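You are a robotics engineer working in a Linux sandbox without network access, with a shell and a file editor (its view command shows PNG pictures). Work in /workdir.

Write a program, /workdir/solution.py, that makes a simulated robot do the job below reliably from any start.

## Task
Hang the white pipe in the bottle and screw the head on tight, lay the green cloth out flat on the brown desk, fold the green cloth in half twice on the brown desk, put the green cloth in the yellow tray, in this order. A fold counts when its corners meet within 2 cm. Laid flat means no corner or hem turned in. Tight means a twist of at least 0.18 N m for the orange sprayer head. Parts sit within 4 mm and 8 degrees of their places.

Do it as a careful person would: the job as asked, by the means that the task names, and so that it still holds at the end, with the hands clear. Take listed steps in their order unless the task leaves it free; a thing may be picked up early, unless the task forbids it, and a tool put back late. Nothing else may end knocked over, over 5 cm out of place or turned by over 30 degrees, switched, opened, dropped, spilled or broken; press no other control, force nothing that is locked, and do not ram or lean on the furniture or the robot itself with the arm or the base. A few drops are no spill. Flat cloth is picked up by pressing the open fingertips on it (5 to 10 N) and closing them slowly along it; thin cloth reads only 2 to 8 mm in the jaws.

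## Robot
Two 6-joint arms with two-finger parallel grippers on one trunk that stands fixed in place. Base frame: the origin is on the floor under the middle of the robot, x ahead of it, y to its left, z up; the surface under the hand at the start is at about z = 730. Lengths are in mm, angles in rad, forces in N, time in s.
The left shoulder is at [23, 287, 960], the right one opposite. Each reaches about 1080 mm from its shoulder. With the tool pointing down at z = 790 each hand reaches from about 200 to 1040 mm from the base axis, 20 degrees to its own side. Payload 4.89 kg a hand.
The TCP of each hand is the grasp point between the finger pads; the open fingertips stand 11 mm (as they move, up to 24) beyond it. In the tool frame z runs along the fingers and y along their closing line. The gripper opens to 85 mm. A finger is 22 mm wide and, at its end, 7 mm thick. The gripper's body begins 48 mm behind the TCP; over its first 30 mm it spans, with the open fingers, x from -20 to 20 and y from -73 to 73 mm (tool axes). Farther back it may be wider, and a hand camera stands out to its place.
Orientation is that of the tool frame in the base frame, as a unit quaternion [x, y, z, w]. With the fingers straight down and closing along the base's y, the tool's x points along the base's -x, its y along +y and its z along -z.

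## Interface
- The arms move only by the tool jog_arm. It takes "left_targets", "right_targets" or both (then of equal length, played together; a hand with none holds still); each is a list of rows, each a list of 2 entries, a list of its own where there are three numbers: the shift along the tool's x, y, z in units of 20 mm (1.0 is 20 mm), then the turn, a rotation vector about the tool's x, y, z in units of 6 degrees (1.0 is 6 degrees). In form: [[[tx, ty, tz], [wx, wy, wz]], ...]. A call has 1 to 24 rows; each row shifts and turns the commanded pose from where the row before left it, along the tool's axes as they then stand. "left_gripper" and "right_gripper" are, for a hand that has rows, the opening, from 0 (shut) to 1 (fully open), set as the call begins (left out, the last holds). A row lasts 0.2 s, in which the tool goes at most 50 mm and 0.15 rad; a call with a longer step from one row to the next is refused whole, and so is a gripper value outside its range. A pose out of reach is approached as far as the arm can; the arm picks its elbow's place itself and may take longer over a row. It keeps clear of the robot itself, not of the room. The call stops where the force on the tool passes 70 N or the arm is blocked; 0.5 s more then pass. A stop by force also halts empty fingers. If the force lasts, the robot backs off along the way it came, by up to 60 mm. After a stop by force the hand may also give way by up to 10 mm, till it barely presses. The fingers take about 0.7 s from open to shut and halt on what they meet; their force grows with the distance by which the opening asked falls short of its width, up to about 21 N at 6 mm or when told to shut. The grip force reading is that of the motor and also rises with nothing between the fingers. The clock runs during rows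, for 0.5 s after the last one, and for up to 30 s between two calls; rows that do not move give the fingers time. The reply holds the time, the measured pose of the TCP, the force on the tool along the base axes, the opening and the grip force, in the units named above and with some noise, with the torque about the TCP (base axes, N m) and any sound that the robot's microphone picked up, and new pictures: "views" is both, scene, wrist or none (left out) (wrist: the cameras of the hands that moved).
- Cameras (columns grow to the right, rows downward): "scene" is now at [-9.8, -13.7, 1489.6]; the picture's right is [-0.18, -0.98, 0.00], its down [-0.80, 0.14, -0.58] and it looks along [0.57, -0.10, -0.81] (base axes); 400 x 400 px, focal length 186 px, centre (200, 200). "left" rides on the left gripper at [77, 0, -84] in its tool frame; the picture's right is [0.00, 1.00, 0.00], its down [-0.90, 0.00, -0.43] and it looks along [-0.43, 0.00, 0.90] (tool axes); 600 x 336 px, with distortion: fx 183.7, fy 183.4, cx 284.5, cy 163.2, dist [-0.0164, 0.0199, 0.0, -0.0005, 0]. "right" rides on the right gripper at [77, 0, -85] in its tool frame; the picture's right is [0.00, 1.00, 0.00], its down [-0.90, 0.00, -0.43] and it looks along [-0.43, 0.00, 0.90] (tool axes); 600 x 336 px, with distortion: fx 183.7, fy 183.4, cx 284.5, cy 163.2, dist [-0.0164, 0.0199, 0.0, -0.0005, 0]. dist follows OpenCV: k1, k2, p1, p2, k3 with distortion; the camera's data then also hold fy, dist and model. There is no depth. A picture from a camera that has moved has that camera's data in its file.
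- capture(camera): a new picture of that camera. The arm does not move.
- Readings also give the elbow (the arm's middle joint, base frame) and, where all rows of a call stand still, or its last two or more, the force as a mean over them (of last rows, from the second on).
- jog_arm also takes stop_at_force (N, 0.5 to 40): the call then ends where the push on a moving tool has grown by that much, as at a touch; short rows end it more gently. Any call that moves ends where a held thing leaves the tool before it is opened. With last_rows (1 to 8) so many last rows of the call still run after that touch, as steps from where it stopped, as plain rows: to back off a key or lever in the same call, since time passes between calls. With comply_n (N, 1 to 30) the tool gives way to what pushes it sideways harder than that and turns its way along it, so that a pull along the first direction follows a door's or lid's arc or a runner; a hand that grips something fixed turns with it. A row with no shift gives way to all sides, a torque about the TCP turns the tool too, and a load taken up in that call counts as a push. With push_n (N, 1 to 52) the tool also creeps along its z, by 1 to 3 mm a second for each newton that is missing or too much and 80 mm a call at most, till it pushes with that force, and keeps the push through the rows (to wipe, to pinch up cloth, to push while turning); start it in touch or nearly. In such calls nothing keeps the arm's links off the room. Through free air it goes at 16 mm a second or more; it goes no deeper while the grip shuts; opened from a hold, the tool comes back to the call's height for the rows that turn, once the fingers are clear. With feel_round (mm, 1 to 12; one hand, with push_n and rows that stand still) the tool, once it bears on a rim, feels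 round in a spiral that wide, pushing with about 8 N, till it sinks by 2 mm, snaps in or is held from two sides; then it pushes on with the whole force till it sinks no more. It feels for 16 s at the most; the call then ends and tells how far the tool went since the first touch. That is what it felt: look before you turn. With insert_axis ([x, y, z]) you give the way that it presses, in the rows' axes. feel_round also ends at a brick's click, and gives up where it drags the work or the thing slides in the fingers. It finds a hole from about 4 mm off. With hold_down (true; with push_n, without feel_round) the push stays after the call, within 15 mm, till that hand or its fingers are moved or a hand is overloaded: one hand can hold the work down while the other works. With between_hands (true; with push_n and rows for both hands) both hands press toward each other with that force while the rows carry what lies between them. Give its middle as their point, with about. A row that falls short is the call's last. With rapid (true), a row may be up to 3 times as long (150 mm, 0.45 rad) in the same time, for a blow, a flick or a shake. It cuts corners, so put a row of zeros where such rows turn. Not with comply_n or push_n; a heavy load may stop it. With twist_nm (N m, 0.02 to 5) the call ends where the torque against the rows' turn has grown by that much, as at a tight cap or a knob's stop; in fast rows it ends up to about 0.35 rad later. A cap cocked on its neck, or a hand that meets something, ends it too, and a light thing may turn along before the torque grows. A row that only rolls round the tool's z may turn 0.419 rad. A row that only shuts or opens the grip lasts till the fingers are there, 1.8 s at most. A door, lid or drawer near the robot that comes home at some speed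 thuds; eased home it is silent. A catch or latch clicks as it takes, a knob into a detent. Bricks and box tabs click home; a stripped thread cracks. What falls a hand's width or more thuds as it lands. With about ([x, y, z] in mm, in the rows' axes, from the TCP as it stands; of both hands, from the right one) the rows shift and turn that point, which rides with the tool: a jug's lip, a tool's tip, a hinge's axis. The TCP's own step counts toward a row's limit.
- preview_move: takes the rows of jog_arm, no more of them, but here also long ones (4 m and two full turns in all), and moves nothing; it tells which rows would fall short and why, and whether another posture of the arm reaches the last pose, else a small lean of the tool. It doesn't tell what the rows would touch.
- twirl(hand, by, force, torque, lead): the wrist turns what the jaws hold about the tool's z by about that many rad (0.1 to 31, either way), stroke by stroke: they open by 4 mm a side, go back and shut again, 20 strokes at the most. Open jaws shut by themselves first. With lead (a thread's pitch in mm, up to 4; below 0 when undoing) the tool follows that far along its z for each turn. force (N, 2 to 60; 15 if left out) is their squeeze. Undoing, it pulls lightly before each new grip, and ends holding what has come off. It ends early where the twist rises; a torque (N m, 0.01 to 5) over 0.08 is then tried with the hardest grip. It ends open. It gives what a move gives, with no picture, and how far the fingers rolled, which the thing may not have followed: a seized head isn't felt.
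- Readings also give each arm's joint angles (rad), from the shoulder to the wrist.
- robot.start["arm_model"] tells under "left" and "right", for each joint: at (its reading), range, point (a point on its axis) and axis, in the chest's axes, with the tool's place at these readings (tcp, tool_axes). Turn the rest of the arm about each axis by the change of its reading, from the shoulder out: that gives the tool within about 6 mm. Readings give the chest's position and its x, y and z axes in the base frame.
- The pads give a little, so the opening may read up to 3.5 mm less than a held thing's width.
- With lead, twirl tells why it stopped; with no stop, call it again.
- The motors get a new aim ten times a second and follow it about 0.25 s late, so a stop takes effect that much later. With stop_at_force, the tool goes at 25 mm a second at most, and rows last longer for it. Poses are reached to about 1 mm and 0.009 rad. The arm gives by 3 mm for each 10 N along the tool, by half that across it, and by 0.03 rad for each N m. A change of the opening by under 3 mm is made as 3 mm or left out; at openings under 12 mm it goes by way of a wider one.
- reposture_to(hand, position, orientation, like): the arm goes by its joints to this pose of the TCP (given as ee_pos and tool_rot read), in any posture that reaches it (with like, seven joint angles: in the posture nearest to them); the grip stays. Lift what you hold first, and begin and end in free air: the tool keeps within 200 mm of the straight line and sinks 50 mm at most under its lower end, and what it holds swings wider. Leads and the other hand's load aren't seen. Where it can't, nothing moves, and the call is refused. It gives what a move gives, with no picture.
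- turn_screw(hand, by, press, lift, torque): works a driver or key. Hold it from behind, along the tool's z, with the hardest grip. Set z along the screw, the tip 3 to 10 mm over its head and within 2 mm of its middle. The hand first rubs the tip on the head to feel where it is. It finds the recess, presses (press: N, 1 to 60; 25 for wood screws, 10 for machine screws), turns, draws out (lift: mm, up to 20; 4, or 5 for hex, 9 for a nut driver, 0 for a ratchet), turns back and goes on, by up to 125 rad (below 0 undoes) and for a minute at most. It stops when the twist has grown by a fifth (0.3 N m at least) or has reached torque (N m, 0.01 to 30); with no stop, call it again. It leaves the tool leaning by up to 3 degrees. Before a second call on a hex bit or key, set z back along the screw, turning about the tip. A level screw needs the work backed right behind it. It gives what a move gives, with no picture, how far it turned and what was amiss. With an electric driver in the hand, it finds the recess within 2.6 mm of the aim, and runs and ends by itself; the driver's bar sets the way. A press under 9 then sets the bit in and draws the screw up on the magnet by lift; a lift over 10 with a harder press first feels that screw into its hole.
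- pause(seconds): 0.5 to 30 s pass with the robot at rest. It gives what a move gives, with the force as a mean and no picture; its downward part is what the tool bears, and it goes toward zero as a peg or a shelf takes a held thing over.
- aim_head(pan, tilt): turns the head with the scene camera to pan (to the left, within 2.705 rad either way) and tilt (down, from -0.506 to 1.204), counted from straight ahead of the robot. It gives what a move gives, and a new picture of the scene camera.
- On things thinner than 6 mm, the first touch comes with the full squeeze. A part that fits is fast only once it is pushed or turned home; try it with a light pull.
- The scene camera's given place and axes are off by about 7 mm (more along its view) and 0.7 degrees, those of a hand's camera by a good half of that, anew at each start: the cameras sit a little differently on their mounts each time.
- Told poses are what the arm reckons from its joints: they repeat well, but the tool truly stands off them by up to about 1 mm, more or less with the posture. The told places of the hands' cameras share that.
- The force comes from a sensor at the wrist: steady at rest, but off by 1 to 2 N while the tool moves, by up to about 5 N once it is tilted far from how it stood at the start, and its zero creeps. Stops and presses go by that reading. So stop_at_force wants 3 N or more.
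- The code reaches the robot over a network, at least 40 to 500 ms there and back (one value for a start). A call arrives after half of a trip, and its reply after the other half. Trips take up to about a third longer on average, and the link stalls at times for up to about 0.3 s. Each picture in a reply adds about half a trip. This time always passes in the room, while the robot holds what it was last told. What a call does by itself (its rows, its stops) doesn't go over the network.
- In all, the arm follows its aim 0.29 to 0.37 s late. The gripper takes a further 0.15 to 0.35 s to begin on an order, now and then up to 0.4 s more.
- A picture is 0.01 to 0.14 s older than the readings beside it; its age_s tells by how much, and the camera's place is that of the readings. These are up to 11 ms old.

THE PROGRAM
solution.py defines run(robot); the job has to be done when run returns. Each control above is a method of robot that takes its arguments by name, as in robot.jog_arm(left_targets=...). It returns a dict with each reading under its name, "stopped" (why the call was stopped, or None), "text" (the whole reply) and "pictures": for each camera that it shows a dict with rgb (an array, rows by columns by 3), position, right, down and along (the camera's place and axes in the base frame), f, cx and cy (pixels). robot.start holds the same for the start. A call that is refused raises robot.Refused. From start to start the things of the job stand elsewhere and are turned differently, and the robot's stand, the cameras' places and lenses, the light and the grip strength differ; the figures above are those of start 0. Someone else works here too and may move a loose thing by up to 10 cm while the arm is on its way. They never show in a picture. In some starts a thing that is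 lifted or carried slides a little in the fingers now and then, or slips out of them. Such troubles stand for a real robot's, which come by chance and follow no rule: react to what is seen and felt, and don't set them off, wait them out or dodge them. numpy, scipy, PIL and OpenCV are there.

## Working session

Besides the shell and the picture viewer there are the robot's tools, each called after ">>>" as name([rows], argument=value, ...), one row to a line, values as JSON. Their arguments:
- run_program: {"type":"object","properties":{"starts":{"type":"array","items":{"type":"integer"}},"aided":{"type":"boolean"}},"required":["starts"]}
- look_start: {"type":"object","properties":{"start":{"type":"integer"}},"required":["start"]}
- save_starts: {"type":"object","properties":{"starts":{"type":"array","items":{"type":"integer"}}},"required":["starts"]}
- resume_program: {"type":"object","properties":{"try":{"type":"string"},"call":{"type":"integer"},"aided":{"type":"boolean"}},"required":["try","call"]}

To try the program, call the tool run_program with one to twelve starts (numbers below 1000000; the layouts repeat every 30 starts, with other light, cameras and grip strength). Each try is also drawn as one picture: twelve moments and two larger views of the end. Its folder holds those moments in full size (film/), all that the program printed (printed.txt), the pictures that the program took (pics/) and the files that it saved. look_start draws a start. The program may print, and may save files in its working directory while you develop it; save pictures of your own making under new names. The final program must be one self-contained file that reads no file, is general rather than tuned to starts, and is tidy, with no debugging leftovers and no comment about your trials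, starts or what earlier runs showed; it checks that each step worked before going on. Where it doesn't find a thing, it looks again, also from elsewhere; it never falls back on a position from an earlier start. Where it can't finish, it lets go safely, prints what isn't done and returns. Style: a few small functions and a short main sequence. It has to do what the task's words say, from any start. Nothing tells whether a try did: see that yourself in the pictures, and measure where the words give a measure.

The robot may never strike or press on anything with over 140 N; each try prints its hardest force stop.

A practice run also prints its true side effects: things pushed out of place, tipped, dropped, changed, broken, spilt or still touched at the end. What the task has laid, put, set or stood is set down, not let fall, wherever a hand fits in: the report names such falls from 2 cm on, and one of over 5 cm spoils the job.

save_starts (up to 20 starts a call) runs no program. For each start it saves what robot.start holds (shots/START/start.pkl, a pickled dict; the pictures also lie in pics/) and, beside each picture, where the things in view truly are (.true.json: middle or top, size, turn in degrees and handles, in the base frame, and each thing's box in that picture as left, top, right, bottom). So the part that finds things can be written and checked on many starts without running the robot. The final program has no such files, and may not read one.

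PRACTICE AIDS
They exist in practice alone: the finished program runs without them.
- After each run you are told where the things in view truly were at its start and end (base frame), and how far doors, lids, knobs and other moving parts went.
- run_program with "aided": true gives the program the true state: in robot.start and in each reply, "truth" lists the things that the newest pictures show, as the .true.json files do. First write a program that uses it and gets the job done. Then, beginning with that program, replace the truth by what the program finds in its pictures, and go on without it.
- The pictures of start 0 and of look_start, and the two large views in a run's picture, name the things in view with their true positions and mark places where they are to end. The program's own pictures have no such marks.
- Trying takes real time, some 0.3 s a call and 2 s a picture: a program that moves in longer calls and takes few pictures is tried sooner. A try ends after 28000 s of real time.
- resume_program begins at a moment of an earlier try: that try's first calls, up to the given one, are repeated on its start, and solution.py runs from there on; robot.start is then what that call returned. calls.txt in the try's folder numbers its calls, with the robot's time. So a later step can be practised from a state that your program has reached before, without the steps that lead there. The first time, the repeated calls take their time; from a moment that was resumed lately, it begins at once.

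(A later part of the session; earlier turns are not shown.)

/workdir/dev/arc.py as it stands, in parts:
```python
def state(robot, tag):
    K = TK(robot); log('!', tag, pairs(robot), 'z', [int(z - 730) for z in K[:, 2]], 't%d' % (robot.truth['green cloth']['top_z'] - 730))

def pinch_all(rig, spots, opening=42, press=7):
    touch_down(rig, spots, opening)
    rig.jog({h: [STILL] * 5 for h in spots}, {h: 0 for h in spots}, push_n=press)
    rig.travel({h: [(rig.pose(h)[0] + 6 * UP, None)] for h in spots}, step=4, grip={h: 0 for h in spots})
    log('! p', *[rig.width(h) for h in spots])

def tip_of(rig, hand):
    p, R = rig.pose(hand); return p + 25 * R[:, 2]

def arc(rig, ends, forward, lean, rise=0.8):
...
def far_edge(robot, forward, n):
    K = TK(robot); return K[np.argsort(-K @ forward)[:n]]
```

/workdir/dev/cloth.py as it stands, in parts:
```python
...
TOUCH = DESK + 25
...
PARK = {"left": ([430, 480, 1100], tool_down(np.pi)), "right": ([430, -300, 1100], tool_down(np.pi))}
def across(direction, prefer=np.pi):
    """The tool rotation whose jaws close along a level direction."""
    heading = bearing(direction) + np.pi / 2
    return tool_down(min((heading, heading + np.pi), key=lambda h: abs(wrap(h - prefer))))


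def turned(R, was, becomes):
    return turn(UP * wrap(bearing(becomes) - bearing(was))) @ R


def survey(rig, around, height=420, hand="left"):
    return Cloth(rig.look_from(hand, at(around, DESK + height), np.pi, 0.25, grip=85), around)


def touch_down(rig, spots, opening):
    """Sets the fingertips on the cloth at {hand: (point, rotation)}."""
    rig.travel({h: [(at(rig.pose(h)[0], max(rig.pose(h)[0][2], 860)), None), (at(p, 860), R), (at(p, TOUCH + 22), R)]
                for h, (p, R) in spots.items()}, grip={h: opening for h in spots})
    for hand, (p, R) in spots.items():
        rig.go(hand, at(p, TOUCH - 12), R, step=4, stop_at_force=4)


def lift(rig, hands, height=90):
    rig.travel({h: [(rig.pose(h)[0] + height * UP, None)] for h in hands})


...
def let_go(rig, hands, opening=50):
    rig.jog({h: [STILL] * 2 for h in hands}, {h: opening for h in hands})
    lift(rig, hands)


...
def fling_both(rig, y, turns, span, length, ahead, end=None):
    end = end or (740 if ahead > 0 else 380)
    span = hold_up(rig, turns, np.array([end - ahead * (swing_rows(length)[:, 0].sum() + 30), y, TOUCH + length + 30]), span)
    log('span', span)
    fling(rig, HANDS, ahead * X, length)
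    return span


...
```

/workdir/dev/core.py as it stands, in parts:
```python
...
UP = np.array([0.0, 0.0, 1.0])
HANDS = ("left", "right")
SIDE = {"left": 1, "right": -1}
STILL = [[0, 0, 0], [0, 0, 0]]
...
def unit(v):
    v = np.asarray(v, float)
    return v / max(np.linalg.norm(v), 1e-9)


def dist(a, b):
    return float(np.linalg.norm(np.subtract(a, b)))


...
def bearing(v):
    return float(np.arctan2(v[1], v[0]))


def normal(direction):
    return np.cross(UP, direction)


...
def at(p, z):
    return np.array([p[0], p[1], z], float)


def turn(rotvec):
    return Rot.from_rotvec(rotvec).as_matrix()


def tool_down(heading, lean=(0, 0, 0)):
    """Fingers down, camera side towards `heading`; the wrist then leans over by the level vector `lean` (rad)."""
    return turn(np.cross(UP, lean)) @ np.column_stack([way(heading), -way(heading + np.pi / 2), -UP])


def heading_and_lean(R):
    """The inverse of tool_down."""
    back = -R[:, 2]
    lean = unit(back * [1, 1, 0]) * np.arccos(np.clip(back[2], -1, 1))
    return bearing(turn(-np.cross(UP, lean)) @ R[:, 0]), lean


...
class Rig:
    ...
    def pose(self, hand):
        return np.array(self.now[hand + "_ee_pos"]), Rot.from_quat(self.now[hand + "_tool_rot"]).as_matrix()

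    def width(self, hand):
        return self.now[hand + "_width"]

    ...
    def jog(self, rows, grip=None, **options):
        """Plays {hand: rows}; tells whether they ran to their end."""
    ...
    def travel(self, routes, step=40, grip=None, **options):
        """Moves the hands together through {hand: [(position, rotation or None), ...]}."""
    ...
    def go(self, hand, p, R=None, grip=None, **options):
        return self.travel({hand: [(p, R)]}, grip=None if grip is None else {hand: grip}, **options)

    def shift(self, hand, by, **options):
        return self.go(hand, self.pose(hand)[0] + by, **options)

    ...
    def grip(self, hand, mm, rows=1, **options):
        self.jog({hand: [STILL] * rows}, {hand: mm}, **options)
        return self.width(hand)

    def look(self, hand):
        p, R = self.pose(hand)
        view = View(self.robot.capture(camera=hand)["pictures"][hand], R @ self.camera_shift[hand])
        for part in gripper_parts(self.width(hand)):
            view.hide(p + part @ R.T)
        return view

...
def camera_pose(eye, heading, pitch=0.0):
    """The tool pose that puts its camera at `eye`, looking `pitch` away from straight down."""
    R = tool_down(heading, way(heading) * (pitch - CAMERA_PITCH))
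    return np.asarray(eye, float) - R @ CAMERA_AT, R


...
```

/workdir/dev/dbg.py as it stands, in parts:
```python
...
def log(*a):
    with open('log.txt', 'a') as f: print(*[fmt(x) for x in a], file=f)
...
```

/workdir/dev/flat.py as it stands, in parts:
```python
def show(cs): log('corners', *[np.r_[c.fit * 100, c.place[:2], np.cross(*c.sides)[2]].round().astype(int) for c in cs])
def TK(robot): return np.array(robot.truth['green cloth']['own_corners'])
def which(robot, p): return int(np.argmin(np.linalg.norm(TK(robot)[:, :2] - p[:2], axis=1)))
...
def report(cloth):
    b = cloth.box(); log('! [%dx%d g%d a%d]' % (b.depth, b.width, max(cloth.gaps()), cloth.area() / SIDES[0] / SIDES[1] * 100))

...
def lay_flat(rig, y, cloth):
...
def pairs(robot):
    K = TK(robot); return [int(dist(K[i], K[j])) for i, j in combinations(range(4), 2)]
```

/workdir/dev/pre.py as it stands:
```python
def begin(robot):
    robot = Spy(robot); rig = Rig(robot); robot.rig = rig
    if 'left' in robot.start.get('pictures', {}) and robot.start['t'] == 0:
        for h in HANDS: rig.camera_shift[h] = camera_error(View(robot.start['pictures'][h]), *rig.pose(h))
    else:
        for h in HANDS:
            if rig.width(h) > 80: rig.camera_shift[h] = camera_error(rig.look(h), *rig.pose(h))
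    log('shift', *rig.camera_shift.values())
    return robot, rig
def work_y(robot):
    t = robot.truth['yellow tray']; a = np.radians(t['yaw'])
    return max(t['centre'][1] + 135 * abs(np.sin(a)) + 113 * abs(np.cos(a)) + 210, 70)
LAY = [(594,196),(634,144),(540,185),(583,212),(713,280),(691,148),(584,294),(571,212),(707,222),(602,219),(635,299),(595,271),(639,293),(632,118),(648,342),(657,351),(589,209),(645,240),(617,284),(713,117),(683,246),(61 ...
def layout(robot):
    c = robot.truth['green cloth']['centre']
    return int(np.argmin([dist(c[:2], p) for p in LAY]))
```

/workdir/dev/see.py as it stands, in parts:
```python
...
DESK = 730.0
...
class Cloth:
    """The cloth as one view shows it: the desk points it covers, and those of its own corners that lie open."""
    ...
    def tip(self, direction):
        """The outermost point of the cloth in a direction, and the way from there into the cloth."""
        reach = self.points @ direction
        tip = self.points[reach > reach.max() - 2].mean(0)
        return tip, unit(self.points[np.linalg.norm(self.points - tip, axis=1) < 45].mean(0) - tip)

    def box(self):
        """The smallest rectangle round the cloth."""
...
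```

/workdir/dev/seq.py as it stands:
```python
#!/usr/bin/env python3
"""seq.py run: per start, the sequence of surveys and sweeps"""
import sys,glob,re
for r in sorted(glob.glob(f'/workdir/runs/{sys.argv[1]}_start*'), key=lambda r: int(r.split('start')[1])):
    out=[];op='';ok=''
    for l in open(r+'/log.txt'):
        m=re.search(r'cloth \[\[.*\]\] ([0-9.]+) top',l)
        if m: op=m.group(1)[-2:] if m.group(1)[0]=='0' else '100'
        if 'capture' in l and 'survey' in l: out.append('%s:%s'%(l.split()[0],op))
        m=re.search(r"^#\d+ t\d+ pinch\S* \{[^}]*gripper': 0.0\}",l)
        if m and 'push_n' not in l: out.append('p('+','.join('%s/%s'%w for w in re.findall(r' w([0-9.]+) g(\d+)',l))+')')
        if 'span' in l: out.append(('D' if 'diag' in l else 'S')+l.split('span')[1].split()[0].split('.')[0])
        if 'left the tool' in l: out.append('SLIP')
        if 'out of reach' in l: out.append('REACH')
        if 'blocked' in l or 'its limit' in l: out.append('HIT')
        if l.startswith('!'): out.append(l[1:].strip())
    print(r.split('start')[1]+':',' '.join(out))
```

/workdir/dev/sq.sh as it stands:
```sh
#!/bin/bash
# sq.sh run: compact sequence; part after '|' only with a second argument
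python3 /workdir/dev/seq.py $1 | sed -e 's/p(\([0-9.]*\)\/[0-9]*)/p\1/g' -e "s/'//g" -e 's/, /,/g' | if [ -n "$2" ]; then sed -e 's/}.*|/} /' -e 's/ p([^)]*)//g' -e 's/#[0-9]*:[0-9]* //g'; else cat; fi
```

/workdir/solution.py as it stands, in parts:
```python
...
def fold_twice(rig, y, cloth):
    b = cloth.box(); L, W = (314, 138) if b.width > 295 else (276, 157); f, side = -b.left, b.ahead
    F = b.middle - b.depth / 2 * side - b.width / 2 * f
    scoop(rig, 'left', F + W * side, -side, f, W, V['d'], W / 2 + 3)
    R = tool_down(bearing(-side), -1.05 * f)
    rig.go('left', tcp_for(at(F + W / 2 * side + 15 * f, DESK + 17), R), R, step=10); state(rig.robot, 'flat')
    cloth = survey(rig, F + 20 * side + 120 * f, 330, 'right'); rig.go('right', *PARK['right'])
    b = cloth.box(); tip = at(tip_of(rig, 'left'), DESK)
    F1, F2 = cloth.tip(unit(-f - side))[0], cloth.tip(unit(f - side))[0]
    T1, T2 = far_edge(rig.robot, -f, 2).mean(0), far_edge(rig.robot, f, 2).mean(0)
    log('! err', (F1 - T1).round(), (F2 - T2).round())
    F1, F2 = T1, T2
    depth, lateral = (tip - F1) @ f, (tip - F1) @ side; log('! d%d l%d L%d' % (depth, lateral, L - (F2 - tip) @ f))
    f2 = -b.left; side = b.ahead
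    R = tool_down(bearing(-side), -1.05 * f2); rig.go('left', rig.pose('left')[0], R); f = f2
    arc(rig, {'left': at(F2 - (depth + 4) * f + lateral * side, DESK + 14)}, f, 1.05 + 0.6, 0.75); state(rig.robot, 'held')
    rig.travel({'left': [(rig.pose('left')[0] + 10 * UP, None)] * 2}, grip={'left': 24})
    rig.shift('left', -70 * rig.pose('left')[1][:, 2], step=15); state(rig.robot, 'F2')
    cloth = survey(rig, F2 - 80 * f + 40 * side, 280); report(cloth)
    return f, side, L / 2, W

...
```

```bash
cd /workdir/dev
cat > fold.py <<'EOF'

def offs(robot, tag, f, side):
    K = TK(robot); low = np.argsort(K[:, 2]); m = K.mean(0)
    log('!', tag, 'max%d' % max(pairs(robot)), *['%d/%d/%d' % ((k - m) @ f, (k - m) @ side, k[2] - 730) for k in K], 't%d' % (robot.truth['green cloth']['top_z'] - 730))

def press(rig, spots, force=8):
    touch_down(rig, spots, 0)
    rig.jog({h: [STILL] * 2 for h in spots}, push_n=force)
    lift(rig, spots, 60)

def edge_middle(rig, hand, ends):
    corners = [c.place for c in Cloth(rig.look(hand), np.mean(ends, 0)).corners()]
    found = [min(corners, key=lambda p: dist(p, end), default=end) for end in ends]
    good = all(dist(p, end) < 22 for p, end in zip(found, ends))
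    K = TK(rig.robot); T = np.mean([K[which(rig.robot, e)] for e in ends], 0)
    log('! e', (np.mean(found, 0) - T)[:2].round().astype(int) if good else None, (np.mean(ends, 0) - T)[:2].round().astype(int))
    return np.mean(found if good else ends, 0)

def fold_once(rig, y, cloth, ahead):
    b = cloth.box(); turns = {h: across(b.ahead, SIDE[h] * np.pi / 2) for h in HANDS}
    sides = {h: b.middle + SIDE[h] * (b.width / 2 + 1) * b.left for h in HANDS}
    press(rig, {h: (sides[h] + ahead * (b.depth / 2 - 19) * b.ahead - SIDE[h] * 19 * b.left, turns[h]) for h in HANDS})
    rig.travel({h: [(at(sides[h], 880), turns[h])] for h in HANDS}, grip={h: 85 for h in HANDS})
    sides = {h: edge_middle(rig, h, [sides[h] + s * b.depth / 2 * b.ahead for s in (1, -1)]) for h in HANDS}
    pinch_all(rig, {h: (sides[h] - SIDE[h] * 15 * b.left, turns[h]) for h in HANDS}, 52, 7)
    fling_both(rig, y, {h: turned(rig.pose(h)[1], b.ahead, X) for h in HANDS}, b.width - 30, b.depth / 2 - 15, 1, 630)
    let_go(rig, HANDS, 35); rig.go('right', *PARK['right']); state(rig.robot, 'F1')
    cloth = survey(rig, [560, y, 0], 330); report(cloth)
    return cloth

def tcp_for(tip, R):
    return tip - 25 * R[:, 2]

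def scoop(rig, corner, along, inward, hem):
    rig.go('left', *PARK['left'])
    H = tool_down(heading_and_lean(across(along, -np.pi / 2))[0], 0.3 * inward)
    pinch_all(rig, {'right': (corner + 32 * inward + 11 * along - 25 * H[:, 2] * [1, 1, 0], H)}, 36, 7)
    Q = turn(UP * 0.22 * np.cross(along, inward)[2]) @ turn(np.cross(UP, inward) * 0.42)
    top = corner + 0.5 * hem * along + 72 * inward + (hem - 18) * UP; start = tip_of(rig, 'right')
    mid = start + (top - start) * [0.35, 0.35, 0.7]
    rig.travel({'right': [(tcp_for(mid, H), H), (tcp_for(top, Q @ H), Q @ H)]}, step=12)
    R = Q @ np.column_stack([-UP, np.cross(inward, -UP), inward])
    p = top + (hem / 2 - 19) * R[:, 0] - 28 * R[:, 2]
    rig.travel({'left': [(p - 90 * R[:, 2] + 110 * UP, R), (p - 60 * R[:, 2], R)]}, grip={'left': 75})
    rig.go('left', p, R, step=10)
    rig.grip('left', 0, 3); log('! w', rig.width('left'))
    rig.grip('right', 22, 2); rig.shift('right', -90 * (Q @ H)[:, 2])

def fold_twice(rig, y, cloth):
    b = cloth.box(); L, W = (314, 138) if b.width > 295 else (276, 157); f, side = -b.left, b.ahead
    F = b.middle - b.depth / 2 * side - b.width / 2 * f
    scoop(rig, F + W * side, -side, f, W)
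    R = tool_down(bearing(-side), -1.05 * f)
    rig.go('left', tcp_for(at(F + W / 2 * side + 15 * f, DESK + 17), R), R, step=10); state(rig.robot, 'flat')
    cloth = survey(rig, F + 20 * side + 120 * f, 330, 'right'); rig.go('right', *PARK['right'])
    b = cloth.box(); tip = at(tip_of(rig, 'left'), DESK); f, side = -b.left, b.ahead
    F1, F2 = [cloth.tip(out)[0] + 6 * out for out in (unit(-f - side), unit(f - side))]
    T1, T2 = far_edge(rig.robot, -f, 2).mean(0), far_edge(rig.robot, f, 2).mean(0)
    log('! err', (F1 - T1)[:2].round().astype(int), (F2 - T2)[:2].round().astype(int))
    depth, lateral = (tip - F1) @ f, (tip - F1) @ side; log('! d%d l%d L%d' % (depth, lateral, L - (F2 - tip) @ f))
    R = tool_down(bearing(-side), -1.05 * f); rig.go('left', rig.pose('left')[0], R)
    arc(rig, {'left': at(F2 - (depth + 4) * f + lateral * side, DESK + 14)}, f, 1.05 + 0.6, 0.75)
    rig.travel({'left': [(rig.pose('left')[0] + 10 * UP, None)] * 2}, grip={'left': 24})
    rig.shift('left', -70 * rig.pose('left')[1][:, 2], step=15); offs(rig.robot, 'F2', f, side)
    rig.go('left', *PARK['left'])
    press(rig, {'right': (F2 + 19 * (side - f), across(side - f, np.pi))}); offs(rig.robot, 'P', f, side)
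    cloth = survey(rig, F2 - 80 * f + 40 * side, 280, 'right'); report(cloth)
    return f, side, L / 2, W
EOF
cat > e32.py <<'EOF'

def plough(rig, K, d, c):
    R = across(normal(d), bearing(-d)); opening = min(85, 2 * (c + 11) + 22)
    touch_down(rig, {'right': (K + c * d, R)}, opening)
    if rig.pose('right')[0][2] < TOUCH - 11: rig.shift('right', -6 * UP, step=2, stop_at_force=4)
    for mm in (opening - 14, opening - 32):
        rig.grip('right', mm, 2, push_n=4)
    rig.grip('right', 0, 5, push_n=5)
    rig.go('right', rig.pose('right')[0] + 6 * UP, grip=0, step=4); log('! w', rig.width('right'))
    return R

def transfer(rig, f, side, L, W, c, mode):
    Ks = TK(rig.robot); d = unit(side - f); log('! c%d %s' % (c, mode))
    K = at(Ks.mean(0), DESK)
    R = plough(rig, K, d, c); offs(rig.robot, 'pl', f, side); p = K + c * d
    if rig.width('right') < 0.5: return False
    rig.look('right')
    rig.travel({'right': [(at(p + 30 * d, TOUCH + 70), R), (at(p + 90 * d, TOUCH + 170), R), (at(p + 120 * d, TOUCH + 260), R), (at(p + 140 * d, TOUCH + 205), R)]}, step=20); offs(rig.robot, 'air', f, side)
    rig.go('left', *camera_pose(at(p + 140 * d + 300 * Y, 900), np.pi / 2, 1.25), grip=85); rig.look('left'); rig.go('left', *PARK['left'])
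    if mode == 'slow':
        rig.travel({'right': [(at(p + 135 * d, TOUCH + 180), R), (at(p + 100 * d, TOUCH + 135), R), (at(p + 40 * d, TOUCH + 60), R), (at(p - 10 * d, TOUCH + 20), R), (at(p - 25 * d, TOUCH + 3), R)]}, step=12)
    else:
        rig.jog({'right': [[(R.T @ (-s * d + z * UP) / 20).tolist(), [0, 0, 0]] for s, z in [(-40, 0), (75, -45), (65, -75), (40, -60)]]}, rapid=True)
        rig.travel({'right': [(at(p - 15 * d, TOUCH + 12), R), (at(p - 25 * d, TOUCH + 3), R)]}, step=12)
    rig.grip('right', 40, 2); lift(rig, ['right']); offs(rig.robot, 'T', f, side)
    cloth = survey(rig, p + 60 * d, 280, 'right'); report(cloth)
    return max(pairs(rig.robot)) < 25

def run(robot):
    robot, rig = begin(robot); y = work_y(robot) if 'yellow tray' in robot.truth else 150
    n = layout(robot)
    done = lay_flat(rig, y, survey(rig, np.array(robot.truth['green cloth']['centre']), 280))
    if done:
        log('! |'); y = max(y, 170)
        cloth = fold_once(rig, y, done[0], done[1] or 1)
        stack = fold_twice(rig, y, cloth)
        if max(pairs(robot)) < 30:
            modes = ['slow', 'fling'][::1 if n % 2 else -1]
            transfer(rig, *stack, [16, 22, 28][n % 3], modes[0]) and transfer(rig, *stack, [16, 22, 28][n % 3], modes[1])
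EOF
./mk.sh core.py see.py cloth.py dbg.py pre.py flat.py arc.py fold.py e32.py; grep -n "^def run" ../solution.py
```

```text
782:def run(robot):
```

>>> run_program(starts=[0,1,3,4,5,6,8,9,10,11,14,16], aided=true)

```text
start 0: the program ran to its end; ended at 275 s after 117 calls; force stops 0; side effects: none; picture: runs/040_start0/film.png
truly, at the start (base frame, mm): small bottle middle [513.0, -252.0, 809.0], turned 88.0 degrees; suction pipe middle [563.0, -395.0, 741.0], turned 88.0 degrees; orange sprayer head middle [613.0, -270.0, 764.0], turned 88.0 degrees; green cloth middle [594.0, 196.0, 753.0], its own corners [[619.0, 189.0, 734.0], [629.0, 97.0, 747.0], [576.0, 127.0, 737.0], [641.0, 296.0, 732.0]], 19% lying open; brown desk top [613.0, -95.0, 730.0], turned -90.0 degrees; round tray top [566.0, -333.0, 734.0], turned 88.0 degrees; yellow tray middle [566.0, -333.0, 756.0], turned 88.0 degrees
truly, at the end (base frame, mm): small bottle middle [513.0, -252.0, 809.0], turned 88.0 degrees; suction pipe middle [563.0, -395.0, 741.0], turned 88.0 degrees; orange sprayer head middle [613.0, -270.0, 764.0], turned 88.0 degrees; green cloth middle [568.0, 75.0, 742.0], its own corners [[507.0, 13.0, 747.0], [510.0, 18.0, 731.0], [498.0, 9.0, 758.0], [500.0, 12.0, 748.0]], 23% lying open; brown desk top [613.0, -95.0, 730.0], turned -90.0 degrees; round tray top [566.0, -333.0, 734.0], turned 88.0 degrees

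start 1: the program ran to its end; ended at 303 s after 118 calls; force stops 0; side effects: none; picture: runs/040_start1/film.png
truly, at the start (base frame, mm): small bottle middle [596.0, -223.0, 809.0], turned 64.0 degrees; suction pipe middle [582.0, -373.0, 741.0], turned 64.0 degrees; orange sprayer head middle [679.0, -281.0, 764.0], turned 64.0 degrees; green cloth middle [634.0, 144.0, 752.0], its own corners [[660.0, 129.0, 731.0], [658.0, 44.0, 746.0], [577.0, 119.0, 761.0], [695.0, 241.0, 732.0]], 22% lying open; brown desk top [713.0, -145.0, 730.0], turned -90.0 degrees; round tray top [610.0, -319.0, 734.0], turned 64.0 degrees; yellow tray middle [610.0, -319.0, 756.0], turned 64.0 degrees
truly, at the end (base frame, mm): small bottle middle [596.0, -223.0, 809.0], turned 64.0 degrees; suction pipe middle [582.0, -373.0, 741.0], turned 64.0 degrees; orange sprayer head middle [679.0, -281.0, 764.0], turned 64.0 degrees; green cloth middle [568.0, 97.0, 743.0], its own corners [[501.0, 24.0, 742.0], [554.0, 87.0, 731.0], [491.0, 17.0, 741.0], [493.0, 20.0, 740.0]], 22% lying open; brown desk top [713.0, -145.0, 730.0], turned -90.0 degrees; yellow tray middle [610.0, -319.0, 756.0], turned 64.0 degrees

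start 3: the program ran to its end; ended at 281 s after 117 calls; force stops 0; side effects: none; picture: runs/040_start3/film.png
truly, at the start (base frame, mm): small bottle middle [558.0, -317.0, 809.0], turned 136.0 degrees; suction pipe middle [698.0, -375.0, 741.0], turned 136.0 degrees; orange sprayer head middle [639.0, -255.0, 764.0], turned 136.0 degrees; green cloth middle [583.0, 212.0, 752.0], its own corners [[627.0, 196.0, 731.0], [616.0, 111.0, 741.0], [529.0, 259.0, 733.0], [650.0, 283.0, 731.0]], 23% lying open; brown desk top [663.0, -95.0, 730.0], turned -90.0 degrees; round tray top [654.0, -332.0, 734.0], turned 136.0 degrees; yellow tray middle [654.0, -332.0, 756.0], turned 136.0 degrees
truly, at the end (base frame, mm): small bottle middle [558.0, -317.0, 809.0], turned 136.0 degrees; suction pipe middle [698.0, -375.0, 741.0], turned 136.0 degrees; orange sprayer head middle [639.0, -255.0, 764.0], turned 136.0 degrees; green cloth middle [576.0, 123.0, 735.0], its own corners [[517.0, 41.0, 739.0], [498.0, 86.0, 731.0], [519.0, 36.0, 731.0], [512.0, 52.0, 739.0]], 29% lying open; brown desk top [663.0, -95.0, 730.0], turned -90.0 degrees

start 4: the program ran to its end; ended at 601 s after 223 calls; force stops 0; side effects: none; picture: runs/040_start4/film.png
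truly, at the start (base frame, mm): small bottle middle [617.0, -131.0, 809.0], turned 142.0 degrees; suction pipe middle [762.0, -175.0, 741.0], turned 142.0 degrees; orange sprayer head middle [690.0, -62.0, 764.0], turned 142.0 degrees; green cloth middle [713.0, 280.0, 752.0], its own corners [[749.0, 276.0, 732.0], [725.0, 177.0, 756.0], [671.0, 238.0, 731.0], [751.0, 386.0, 732.0]], 20% lying open; brown desk top [713.0, 5.0, 730.0], turned -90.0 degrees; round tray top [714.0, -137.0, 734.0], turned 142.0 degrees; yellow tray middle [714.0, -137.0, 756.0], turned 142.0 degrees
truly, at the end (base frame, mm): small bottle middle [617.0, -131.0, 809.0], turned 142.0 degrees; suction pipe middle [762.0, -175.0, 741.0], turned 142.0 degrees; orange sprayer head middle [690.0, -62.0, 764.0], turned 142.0 degrees; green cloth middle [580.0, 179.0, 734.0], its own corners [[516.0, 103.0, 731.0], [538.0, 122.0, 731.0], [516.0, 103.0, 740.0], [523.0, 99.0, 738.0]], 27% lying open; brown desk top [713.0, 5.0, 730.0], turned -90.0 degrees; round tray top [714.0, -137.0, 734.0], turned 142.0 degrees; yellow tray middle [714.0, -137.0, 756.0], turned 142.0 degrees

start 5: the program ran to its end; ended at 240 s after 100 calls; force stops 0; side effects: none; picture: runs/040_start5/film.png
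truly, at the start (base frame, mm): small bottle middle [686.0, -351.0, 809.0], turned -155.0 degrees; suction pipe middle [792.0, -243.0, 741.0], turned -155.0 degrees; orange sprayer head middle [658.0, -254.0, 764.0], turned -155.0 degrees; green cloth middle [691.0, 148.0, 754.0], its own corners [[717.0, 156.0, 735.0], [756.0, 76.0, 739.0], [649.0, 138.0, 787.0], [696.0, 270.0, 731.0]], 23% lying open; brown desk top [713.0, -145.0, 730.0], turned -90.0 degrees; round tray top [736.0, -268.0, 734.0], turned -155.0 degrees; yellow tray middle [736.0, -268.0, 756.0], turned -155.0 degrees
truly, at the end (base frame, mm): small bottle middle [686.0, -351.0, 809.0], turned -155.0 degrees; suction pipe middle [792.0, -243.0, 741.0], turned -155.0 degrees; orange sprayer head middle [658.0, -254.0, 764.0], turned -155.0 degrees; green cloth middle [590.0, 135.0, 736.0], its own corners [[535.0, 44.0, 734.0], [536.0, 42.0, 731.0], [529.0, 65.0, 737.0], [543.0, 79.0, 735.0]], 28% lying open; brown desk top [713.0, -145.0, 730.0], turned -90.0 degrees; round tray top [736.0, -268.0, 734.0], turned -155.0 degrees; yellow tray middle [736.0, -268.0, 756.0], turned -155.0 degrees

start 6: the program ran to its end; ended at 338 s after 134 calls; force stops 0; side effects: none; picture: runs/040_start6/film.png
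truly, at the start (base frame, mm): small bottle middle [437.0, -352.0, 809.0], turned -162.0 degrees; suction pipe middle [555.0, -257.0, 741.0], turned -162.0 degrees; orange sprayer head middle [421.0, -253.0, 764.0], turned -162.0 degrees; green cloth middle [584.0, 294.0, 752.0], its own corners [[612.0, 296.0, 731.0], [642.0, 221.0, 745.0], [592.0, 204.0, 731.0], [602.0, 397.0, 731.0]], 20% lying open; brown desk top [613.0, -45.0, 730.0], turned -90.0 degrees; round tray top [496.0, -275.0, 734.0], turned -162.0 degrees; yellow tray middle [496.0, -275.0, 756.0], turned -162.0 degrees
truly, at the end (base frame, mm): small bottle middle [437.0, -352.0, 809.0], turned -162.0 degrees; suction pipe middle [555.0, -257.0, 741.0], turned -162.0 degrees; orange sprayer head middle [421.0, -253.0, 764.0], turned -162.0 degrees; green cloth middle [552.0, 55.0, 742.0], its own corners [[495.0, -19.0, 731.0], [499.0, -8.0, 731.0], [487.0, -9.0, 750.0], [499.0, -21.0, 744.0]], 22% lying open; brown desk top [613.0, -45.0, 730.0], turned -90.0 degrees; round tray top [496.0, -275.0, 734.0], turned -162.0 degrees; yellow tray middle [496.0, -275.0, 756.0], turned -162.0 degrees

start 8: the program ran to its end; ended at 276 s after 118 calls; force stops 0; side effects: none; picture: runs/040_start8/film.png
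truly, at the start (base frame, mm): small bottle middle [666.0, -435.0, 809.0], turned -93.0 degrees; suction pipe middle [618.0, -291.0, 741.0], turned -93.0 degrees; orange sprayer head middle [567.0, -415.0, 764.0], turned -93.0 degrees; green cloth middle [707.0, 222.0, 753.0], its own corners [[738.0, 220.0, 731.0], [760.0, 141.0, 742.0], [659.0, 180.0, 755.0], [739.0, 330.0, 732.0]], 21% lying open; brown desk top [713.0, -45.0, 730.0], turned -90.0 degrees; round tray top [615.0, -352.0, 734.0], turned -93.0 degrees; yellow tray middle [615.0, -352.0, 756.0], turned -93.0 degrees
truly, at the end (base frame, mm): small bottle middle [666.0, -435.0, 809.0], turned -93.0 degrees; suction pipe middle [618.0, -291.0, 741.0], turned -93.0 degrees; orange sprayer head middle [567.0, -415.0, 764.0], turned -93.0 degrees; green cloth middle [570.0, 74.0, 744.0], its own corners [[502.0, 13.0, 746.0], [502.0, 22.0, 738.0], [502.0, 7.0, 765.0], [503.0, 10.0, 757.0]], 20% lying open; brown desk top [713.0, -45.0, 730.0], turned -90.0 degrees; round tray top [615.0, -352.0, 734.0], turned -93.0 degrees

start 9: the program ran to its end; ended at 283 s after 118 calls; force stops 0; side effects: none; picture: runs/040_start9/film.png
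truly, at the start (base frame, mm): small bottle middle [610.0, -424.0, 809.0], turned 165.0 degrees; suction pipe middle [761.0, -408.0, 741.0], turned 165.0 degrees; orange sprayer head middle [650.0, -331.0, 764.0], turned 165.0 degrees; green cloth middle [602.0, 219.0, 749.0], its own corners [[633.0, 225.0, 731.0], [660.0, 147.0, 740.0], [547.0, 193.0, 748.0], [613.0, 328.0, 731.0]], 22% lying open; brown desk top [613.0, -45.0, 730.0], turned -90.0 degrees; round tray top [701.0, -391.0, 734.0], turned 165.0 degrees; yellow tray middle [701.0, -391.0, 756.0], turned 165.0 degrees
truly, at the end (base frame, mm): small bottle middle [610.0, -424.0, 809.0], turned 165.0 degrees; suction pipe middle [761.0, -408.0, 741.0], turned 165.0 degrees; orange sprayer head middle [650.0, -331.0, 764.0], turned 165.0 degrees; green cloth middle [571.0, 122.0, 736.0], its own corners [[498.0, 53.0, 732.0], [501.0, 51.0, 732.0], [518.0, 40.0, 731.0], [485.0, 80.0, 733.0]], 28% lying open; brown desk top [613.0, -45.0, 730.0], turned -90.0 degrees; round tray top [701.0, -391.0, 734.0], turned 165.0 degrees

start 10: the program ran to its end; ended at 381 s after 154 calls; force stops 0; side effects: none; picture: runs/040_start10/film.png
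truly, at the start (base frame, mm): small bottle middle [440.0, -398.0, 809.0], turned 150.0 degrees; suction pipe middle [590.0, -422.0, 741.0], turned 150.0 degrees; orange sprayer head middle [504.0, -319.0, 764.0], turned 150.0 degrees; green cloth middle [635.0, 299.0, 753.0], its own corners [[689.0, 287.0, 731.0], [678.0, 206.0, 761.0], [588.0, 329.0, 731.0], [693.0, 385.0, 735.0]], 25% lying open; brown desk top [663.0, 5.0, 730.0], turned -90.0 degrees; round tray top [537.0, -391.0, 734.0], turned 150.0 degrees; yellow tray middle [537.0, -391.0, 756.0], turned 150.0 degrees
truly, at the end (base frame, mm): small bottle middle [440.0, -398.0, 809.0], turned 150.0 degrees; suction pipe middle [590.0, -422.0, 741.0], turned 150.0 degrees; orange sprayer head middle [504.0, -319.0, 764.0], turned 150.0 degrees; green cloth middle [556.0, 53.0, 743.0], its own corners [[479.0, -12.0, 751.0], [500.0, -1.0, 755.0], [497.0, -8.0, 741.0], [493.0, -3.0, 744.0]], 22% lying open; brown desk top [663.0, 5.0, 730.0], turned -90.0 degrees; round tray top [537.0, -391.0, 734.0], turned 150.0 degrees

start 11: the program ran to its end; ended at 318 s after 135 calls; force stops 0; side effects: none; picture: runs/040_start11/film.png
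truly, at the start (base frame, mm): small bottle middle [690.0, -290.0, 809.0], turned -34.0 degrees; suction pipe middle [542.0, -256.0, 741.0], turned -34.0 degrees; orange sprayer head middle [622.0, -364.0, 764.0], turned -34.0 degrees; green cloth middle [595.0, 271.0, 751.0], its own corners [[631.0, 279.0, 733.0], [664.0, 188.0, 757.0], [587.0, 191.0, 731.0], [611.0, 375.0, 732.0]], 21% lying open; brown desk top [663.0, 5.0, 730.0], turned -90.0 degrees; round tray top [593.0, -291.0, 734.0], turned -34.0 degrees; yellow tray middle [593.0, -291.0, 756.0], turned -34.0 degrees
truly, at the end (base frame, mm): small bottle middle [690.0, -290.0, 809.0], turned -34.0 degrees; suction pipe middle [542.0, -256.0, 741.0], turned -34.0 degrees; orange sprayer head middle [622.0, -364.0, 764.0], turned -34.0 degrees; green cloth middle [544.0, 80.0, 746.0], its own corners [[474.0, 20.0, 750.0], [479.0, 23.0, 732.0], [478.0, 10.0, 762.0], [493.0, 12.0, 751.0]], 20% lying open; brown desk top [663.0, 5.0, 730.0], turned -90.0 degrees; round tray top [593.0, -291.0, 734.0], turned -34.0 degrees; yellow tray middle [593.0, -291.0, 756.0], turned -34.0 degrees

start 14: the program ran to its end; ended at 339 s after 126 calls; force stops 0; side effects: none; picture: runs/040_start14/film.png
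truly, at the start (base frame, mm): small bottle middle [813.0, -188.0, 809.0], turned 10.0 degrees; suction pipe middle [682.0, -265.0, 741.0], turned 10.0 degrees; orange sprayer head middle [814.0, -289.0, 764.0], turned 10.0 degrees; green cloth middle [648.0, 342.0, 751.0], its own corners [[664.0, 322.0, 731.0], [677.0, 253.0, 740.0], [669.0, 350.0, 776.0], [697.0, 434.0, 731.0]], 23% lying open; brown desk top [713.0, 5.0, 730.0], turned -90.0 degrees; round tray top [743.0, -255.0, 734.0], turned 10.0 degrees; yellow tray middle [743.0, -255.0, 756.0], turned 10.0 degrees
truly, at the end (base frame, mm): small bottle middle [813.0, -188.0, 809.0], turned 10.0 degrees; suction pipe middle [682.0, -265.0, 741.0], turned 10.0 degrees; orange sprayer head middle [814.0, -289.0, 764.0], turned 10.0 degrees; green cloth middle [580.0, 171.0, 733.0], its own corners [[518.0, 318.0, 737.0], [504.0, 42.0, 735.0], [501.0, 30.0, 731.0], [510.0, 307.0, 734.0]], 51% lying open; brown desk top [713.0, 5.0, 730.0], turned -90.0 degrees; round tray top [743.0, -255.0, 734.0], turned 10.0 degrees; yellow tray middle [743.0, -255.0, 756.0], turned 10.0 degrees

start 16: the program ran to its end; ended at 275 s after 119 calls; force stops 0; side effects: none; picture: runs/040_start16/film.png
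truly, at the start (base frame, mm): small bottle middle [575.0, -209.0, 809.0], turned 53.0 degrees; suction pipe middle [532.0, -354.0, 741.0], turned 53.0 degrees; orange sprayer head middle [645.0, -282.0, 764.0], turned 53.0 degrees; green cloth middle [589.0, 209.0, 751.0], its own corners [[639.0, 219.0, 738.0], [649.0, 124.0, 746.0], [570.0, 116.0, 731.0], [621.0, 317.0, 732.0]], 25% lying open; brown desk top [663.0, -95.0, 730.0], turned -90.0 degrees; round tray top [570.0, -306.0, 734.0], turned 53.0 degrees; yellow tray middle [570.0, -306.0, 756.0], turned 53.0 degrees
truly, at the end (base frame, mm): small bottle middle [575.0, -209.0, 809.0], turned 53.0 degrees; suction pipe middle [532.0, -354.0, 741.0], turned 53.0 degrees; orange sprayer head middle [645.0, -282.0, 764.0], turned 53.0 degrees; green cloth middle [566.0, 75.0, 744.0], its own corners [[508.0, 17.0, 731.0], [537.0, 11.0, 731.0], [505.0, -1.0, 765.0], [501.0, 5.0, 753.0]], 21% lying open; brown desk top [663.0, -95.0, 730.0], turned -90.0 degrees; round tray top [570.0, -306.0, 734.0], turned 53.0 degrees; yellow tray middle [570.0, -306.0, 756.0], turned 53.0 degrees
```

```bash
cd /workdir/dev; ./sq.sh 040 1 | sed -e 's/^\([0-9]*\):.*|/\1:/'; cat raw.py | head -30
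```

```text
0: e [-2,1] [0,3] e [0,2] [-2,1] p 2.80 3.20 S278 F1 [7,315,312,316,313,3] z [5,1,1,1] t14 [138x310 g13 a46] p2.0 p 2.00 w 2.50 flat [6,315,313,316,314,9] z [5,1,7,15] t36 err [3,3] [0,3] d34 l61 L34 F2 max22 0/3/2 2/8/1 -3/-9/14 0/-1/8 t15 P max22 0/3/2 2/8/1 -3/-9/13 0/-2/7 t15 [145x129 g14 a20] c16 fling w 4.80 pl max21 -1/2/20 -1/1/3 2/-4/23 0/0/16 t38 air max20 -1/2/223 0/1/207 2/-4/226 0/0/219 t240 T max30 0/3/17 -4/6/1 3/-5/28 0/-3/18 t31 [145x124 g21 a18]
1: e [-1,1] [0,4] e [3,-2] [0,1] p 2.30 2.30 S280 F1 [7,316,310,315,309,6] z [7,1,1,2] t12 [138x311 g11 a46] p2.0 p 2.00 w 2.30 flat [6,317,312,316,311,11] z [7,1,5,12] t34 err [-1,-2] [-2,-1] d30 l62 L30 F2 max18 -1/2/3 -2/6/1 0/-7/12 3/-1/8 t16 P max18 -1/2/3 -2/6/1 0/-8/11 3/-1/7 t16 [147x128 g11 a20] c22 slow w 4.30 pl max29 -1/5/18 -5/0/1 5/-4/28 1/-1/19 t38 air max228 -5/6/219 3/-3/1 2/-2/229 0/0/220 t239 T max94 12/-9/12 -48/45/1 19/-19/11 16/-17/10 t40 [173x123 g42 a19]
3: e [3,-1] [0,-1] e [1,0] [-2,-2] p 2.10 2.30 S282 F1 [15,322,311,312,300,17] z [5,10,1,13] t20 [136x318 g26 a43] p2.7 p 2.70 w 2.30 flat [34,328,311,301,284,21] z [29,11,2,14] t37 err [6,19] [5,-6] d47 l42 L30 F2 max54 12/5/10 -32/-14/1 17/7/1 1/1/11 t26 P max54 12/5/9 -32/-13/1 17/7/1 1/0/9 t26 [152x167 g29 a25]
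4: e [-1,0] [-4,0] e [9,1] [9,-8] p 2.80 2.40 S280 F1 [29,317,313,299,295,4] z [1,1,1,3] t18 [138x313 g9 a46] p2.0 p 2.00 w 2.40 flat [29,317,315,299,296,6] z [1,1,14,18] t35 REACH err [0,3] [-8,-9] d35 l70 L31 F2 max30 3/-7/1 -14/15/1 3/-7/10 7/0/9 t19 P max30 3/-7/1 -14/15/1 3/-7/10 7/0/8 t19 [141x128 g8 a19]
5: e [-2,1] [-2,3] e [-2,1] [-3,-2] p 2.90 2.90 S282 F1 [3,314,312,314,312,2] z [4,1,1,1] t10 [138x314 g10 a46] p2.4 p 2.40 w 2.40 flat [4,309,268,312,271,44] z [4,1,35,16] t38 err [-7,30] [2,3] d55 l66 L53 F2 max37 13/-2/4 15/-1/1 -8/-6/6 -19/10/5 t26 P max37 13/-2/4 15/-1/1 -8/-5/7 -20/9/5 t26 [146x151 g10 a23]
6: e [-4,-1] [-4,1] e [0,-1] [1,-1] p 2.90 2.90 S280 F1 [3,316,314,314,312,3] z [2,1,1,2] t11 [136x312 g9 a46] p1.9 p 1.90 w 2.40 flat [3,318,315,316,313,8] z [3,1,1,6] t32 err [-4,0] [0,3] d35 l78 L36 F2 max18 2/0/2 1/2/1 -6/-7/15 2/4/12 t18 P max17 2/0/2 0/3/1 -5/-7/14 1/4/10 t18 [143x127 g9 a19] c16 fling w 5.10 pl max14 1/0/9 0/0/5 0/0/19 0/0/16 t40 air max14 1/0/211 0/1/207 0/-1/221 -1/0/218 t240 T max22 2/4/2 0/2/1 -6/-8/17 3/2/12 t38 [147x123 g24 a18] c16 slow SLIP w 5.10 pl max27 2/-1/9 -2/2/1 0/0/28 0/0/23 t54 air max28 1/-3/211 -2/5/201 0/-1/229 0/-1/224 t255 T max22 4/0/1 -5/4/1 -6/-7/20 7/3/14 t41 [136x122 g30 a16]
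8: e [-1,-1] [-2,2] e [-2,2] [-2,1] p 2.70 2.30 S282 F1 [4,317,316,317,316,3] z [5,1,1,1] t12 [139x311 g7 a47] p2.0 p 2.00 w 2.30 flat [4,315,314,316,315,7] z [5,1,12,16] t34 err [-3,0] [0,2] d31 l72 L32 F2 max14 -3/-3/2 -2/-1/1 1/0/10 5/5/8 t16 P max13 -3/-3/2 -2/-1/1 1/0/9 5/5/7 t16 [140x126 g8 a19] c28 fling w 7.00 pl max36 -3/-1/17 1/4/8 0/-2/44 0/0/27 t48 air max36 -2/-1/219 1/4/210 0/-2/246 1/0/229 t248 T max30 0/0/16 -9/0/8 5/0/35 3/0/27 t42 [147x125 g28 a16]
9: e [-1,0] [2,1] e [0,-1] [1,-6] p 2.40 2.40 S246 F1 [272,284,11,20,263,275] z [10,9,3,4] t17 [126x280 g13 a38] p2.1 p 2.10 w 2.40 flat [269,282,9,21,261,274] z [11,9,2,6] t36 err [5,5] [-4,5] d37 l70 L41 F2 max50 3/-1/3 4/-1/1 16/15/2 -25/-13/1 t24 P max51 2/-2/2 5/0/2 17/16/1 -25/-13/3 t24 [128x156 g22 a19]
10: e [7,-8] [8,0] e [0,1] [-1,-2] p 2.40 2.40 S274 F1 [15,316,312,315,311,9] z [8,7,4,12] t15 [139x315 g9 a47] p2.0 p 2.00 w 2.40 flat [8,317,313,309,305,10] z [18,16,3,12] t36 err [-3,6] [-4,0] d31 l67 L28 F2 max11 5/-3/4 -4/0/7 1/2/1 -1/0/2 t18 P max11 5/-3/5 -4/0/8 1/2/1 -1/0/2 t18 [143x131 g12 a20] c22 fling w 7.20 pl max23 2/0/37 -5/5/30 2/-2/14 1/-3/15 t41 air max23 2/0/238 -5/5/231 2/-2/215 1/-3/216 t241 T max17 6/-6/22 -5/5/19 0/0/10 0/1/12 t34 [142x124 g19 a18] c22 slow SLIP w 7.60 pl max23 6/-11/28 -6/8/27 0/0/17 0/2/15 t48 air max23 6/-11/230 -6/8/230 0/0/219 0/2/217 t249 T max24 6/-13/21 -5/7/25 2/4/11 -3/0/14 t41 [137x124 g33 a16]
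11: e [-2,0] [-5,4] e [0,-1] [-2,3] p 2.40 2.40 S280 F1 [7,317,316,314,313,3] z [1,1,1,2] t14 [138x312 g10 a46] p2.8 p 2.80 w 2.40 flat [6,313,309,312,308,13] z [1,1,39,38] t39 err [-6,13] [1,0] d53 l53 L45 F2 max23 3/-2/1 2/3/1 -7/-11/4 0/11/6 t23 P max23 3/-2/1 2/3/1 -7/-11/4 0/11/6 t23 [151x127 g14 a20] c28 slow w 7.30 pl max27 -5/4/13 2/-5/18 4/-6/36 -1/8/26 t47 air max27 -5/4/213 2/-6/215 4/-6/236 -1/8/226 t243 T max24 -12/-4/6 7/-3/1 2/-2/25 1/11/14 t31 [142x127 g12 a18] c28 fling w 7.30 pl max25 -1/-2/29 5/0/22 0/-6/46 -3/8/33 t49 air max25 -2/-2/230 4/0/223 0/-5/247 -3/7/234 t248 T max32 -3/-7/20 -6/-2/2 6/-2/32 4/12/21 t43 [147x127 g24 a17]
14: e [-1,2] [-6,-2] e [1,1] [-2,-3] p 2.30 2.70 S244 F1 [276,288,13,13,265,277] z [6,6,1,4] t21 [122x284 g11 a38] p0.0 p 0.00 w 0.00 flat [276,288,13,13,265,277] z [7,6,1,4] t21 err [6,2] [1,-5] d18 l60 L9 F2 max288 -144/2/7 132/2/6 144/0/1 -132/-4/4 t21 P max288 -144/2/7 132/2/5 144/0/1 -132/-4/4 t21 [124x285 g9 a39]
16: e [-2,-2] [0,5] e [2,0] [-1,-1] p 2.20 2.20 S282 F1 [8,313,310,314,311,3] z [8,1,1,2] t13 [138x316 g12 a46] p1.9 p 1.90 w 2.20 flat [8,313,311,314,312,6] z [8,1,2,4] t31 err [-3,-3] [-3,1] d23 l82 L27 F2 max18 -7/-3/3 -6/2/1 4/-4/8 9/4/6 t21 P max19 -8/-2/2 -6/1/1 5/-3/5 9/4/5 t21 [138x126 g8 a19] c22 fling w 5.90 pl max41 -1/2/11 0/1/8 3/-1/49 -1/-2/36 t49 air max46 -1/2/211 0/2/204 3/-2/250 -1/-2/237 t250 T max48 -9/-4/1 -1/24/1 8/-8/35 2/-11/23 t39 [156x122 g31 a17]
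#!/usr/bin/env python3
"""raw.py run cols who starts [x0 x1 y0 y1 scale]: raw crops of the captures whose caller matches"""
exec(open('/workdir/dev/tlib.py').read())
run, cols, key, starts = sys.argv[1], int(sys.argv[2]), sys.argv[3], sys.argv[4].split(','); ims = []
x0, x1, y0, y1, sc = [float(a) for a in sys.argv[5:10]] if len(sys.argv) > 5 else (116, 452, 0, 336, 1)
for s in starts:
    for f in sorted(glob.glob(f'/workdir/runs/{run}_start{s}/c*.pkl')):
        d = pickle.load(open(f, 'rb'))
        if not d['who'].startswith(tuple(key.split(','))): continue
        im = np.asarray(d['pic']['rgb']).astype(np.float32); im = np.clip(im * 115 / max(np.median(im), 30), 0, 255).astype(np.uint8)
        im = cv2.resize(im[int(y0):int(y1), int(x0):int(x1)], None, fx=sc, fy=sc, interpolation=cv2.INTER_CUBIC)
        cv2.putText(im, s + '/' + f[-7:-4], (2, 12), 0, .4, (255, 255, 255)); ims.append(im)
tile(ims, cols)
```

```bash
cd /workdir/dev; python3 raw.py 040 6 transfer,look_from\<survey\<transfer 0,6,8,10,11,16 160 420 40 300 0.9
```

```text
(no output)
```

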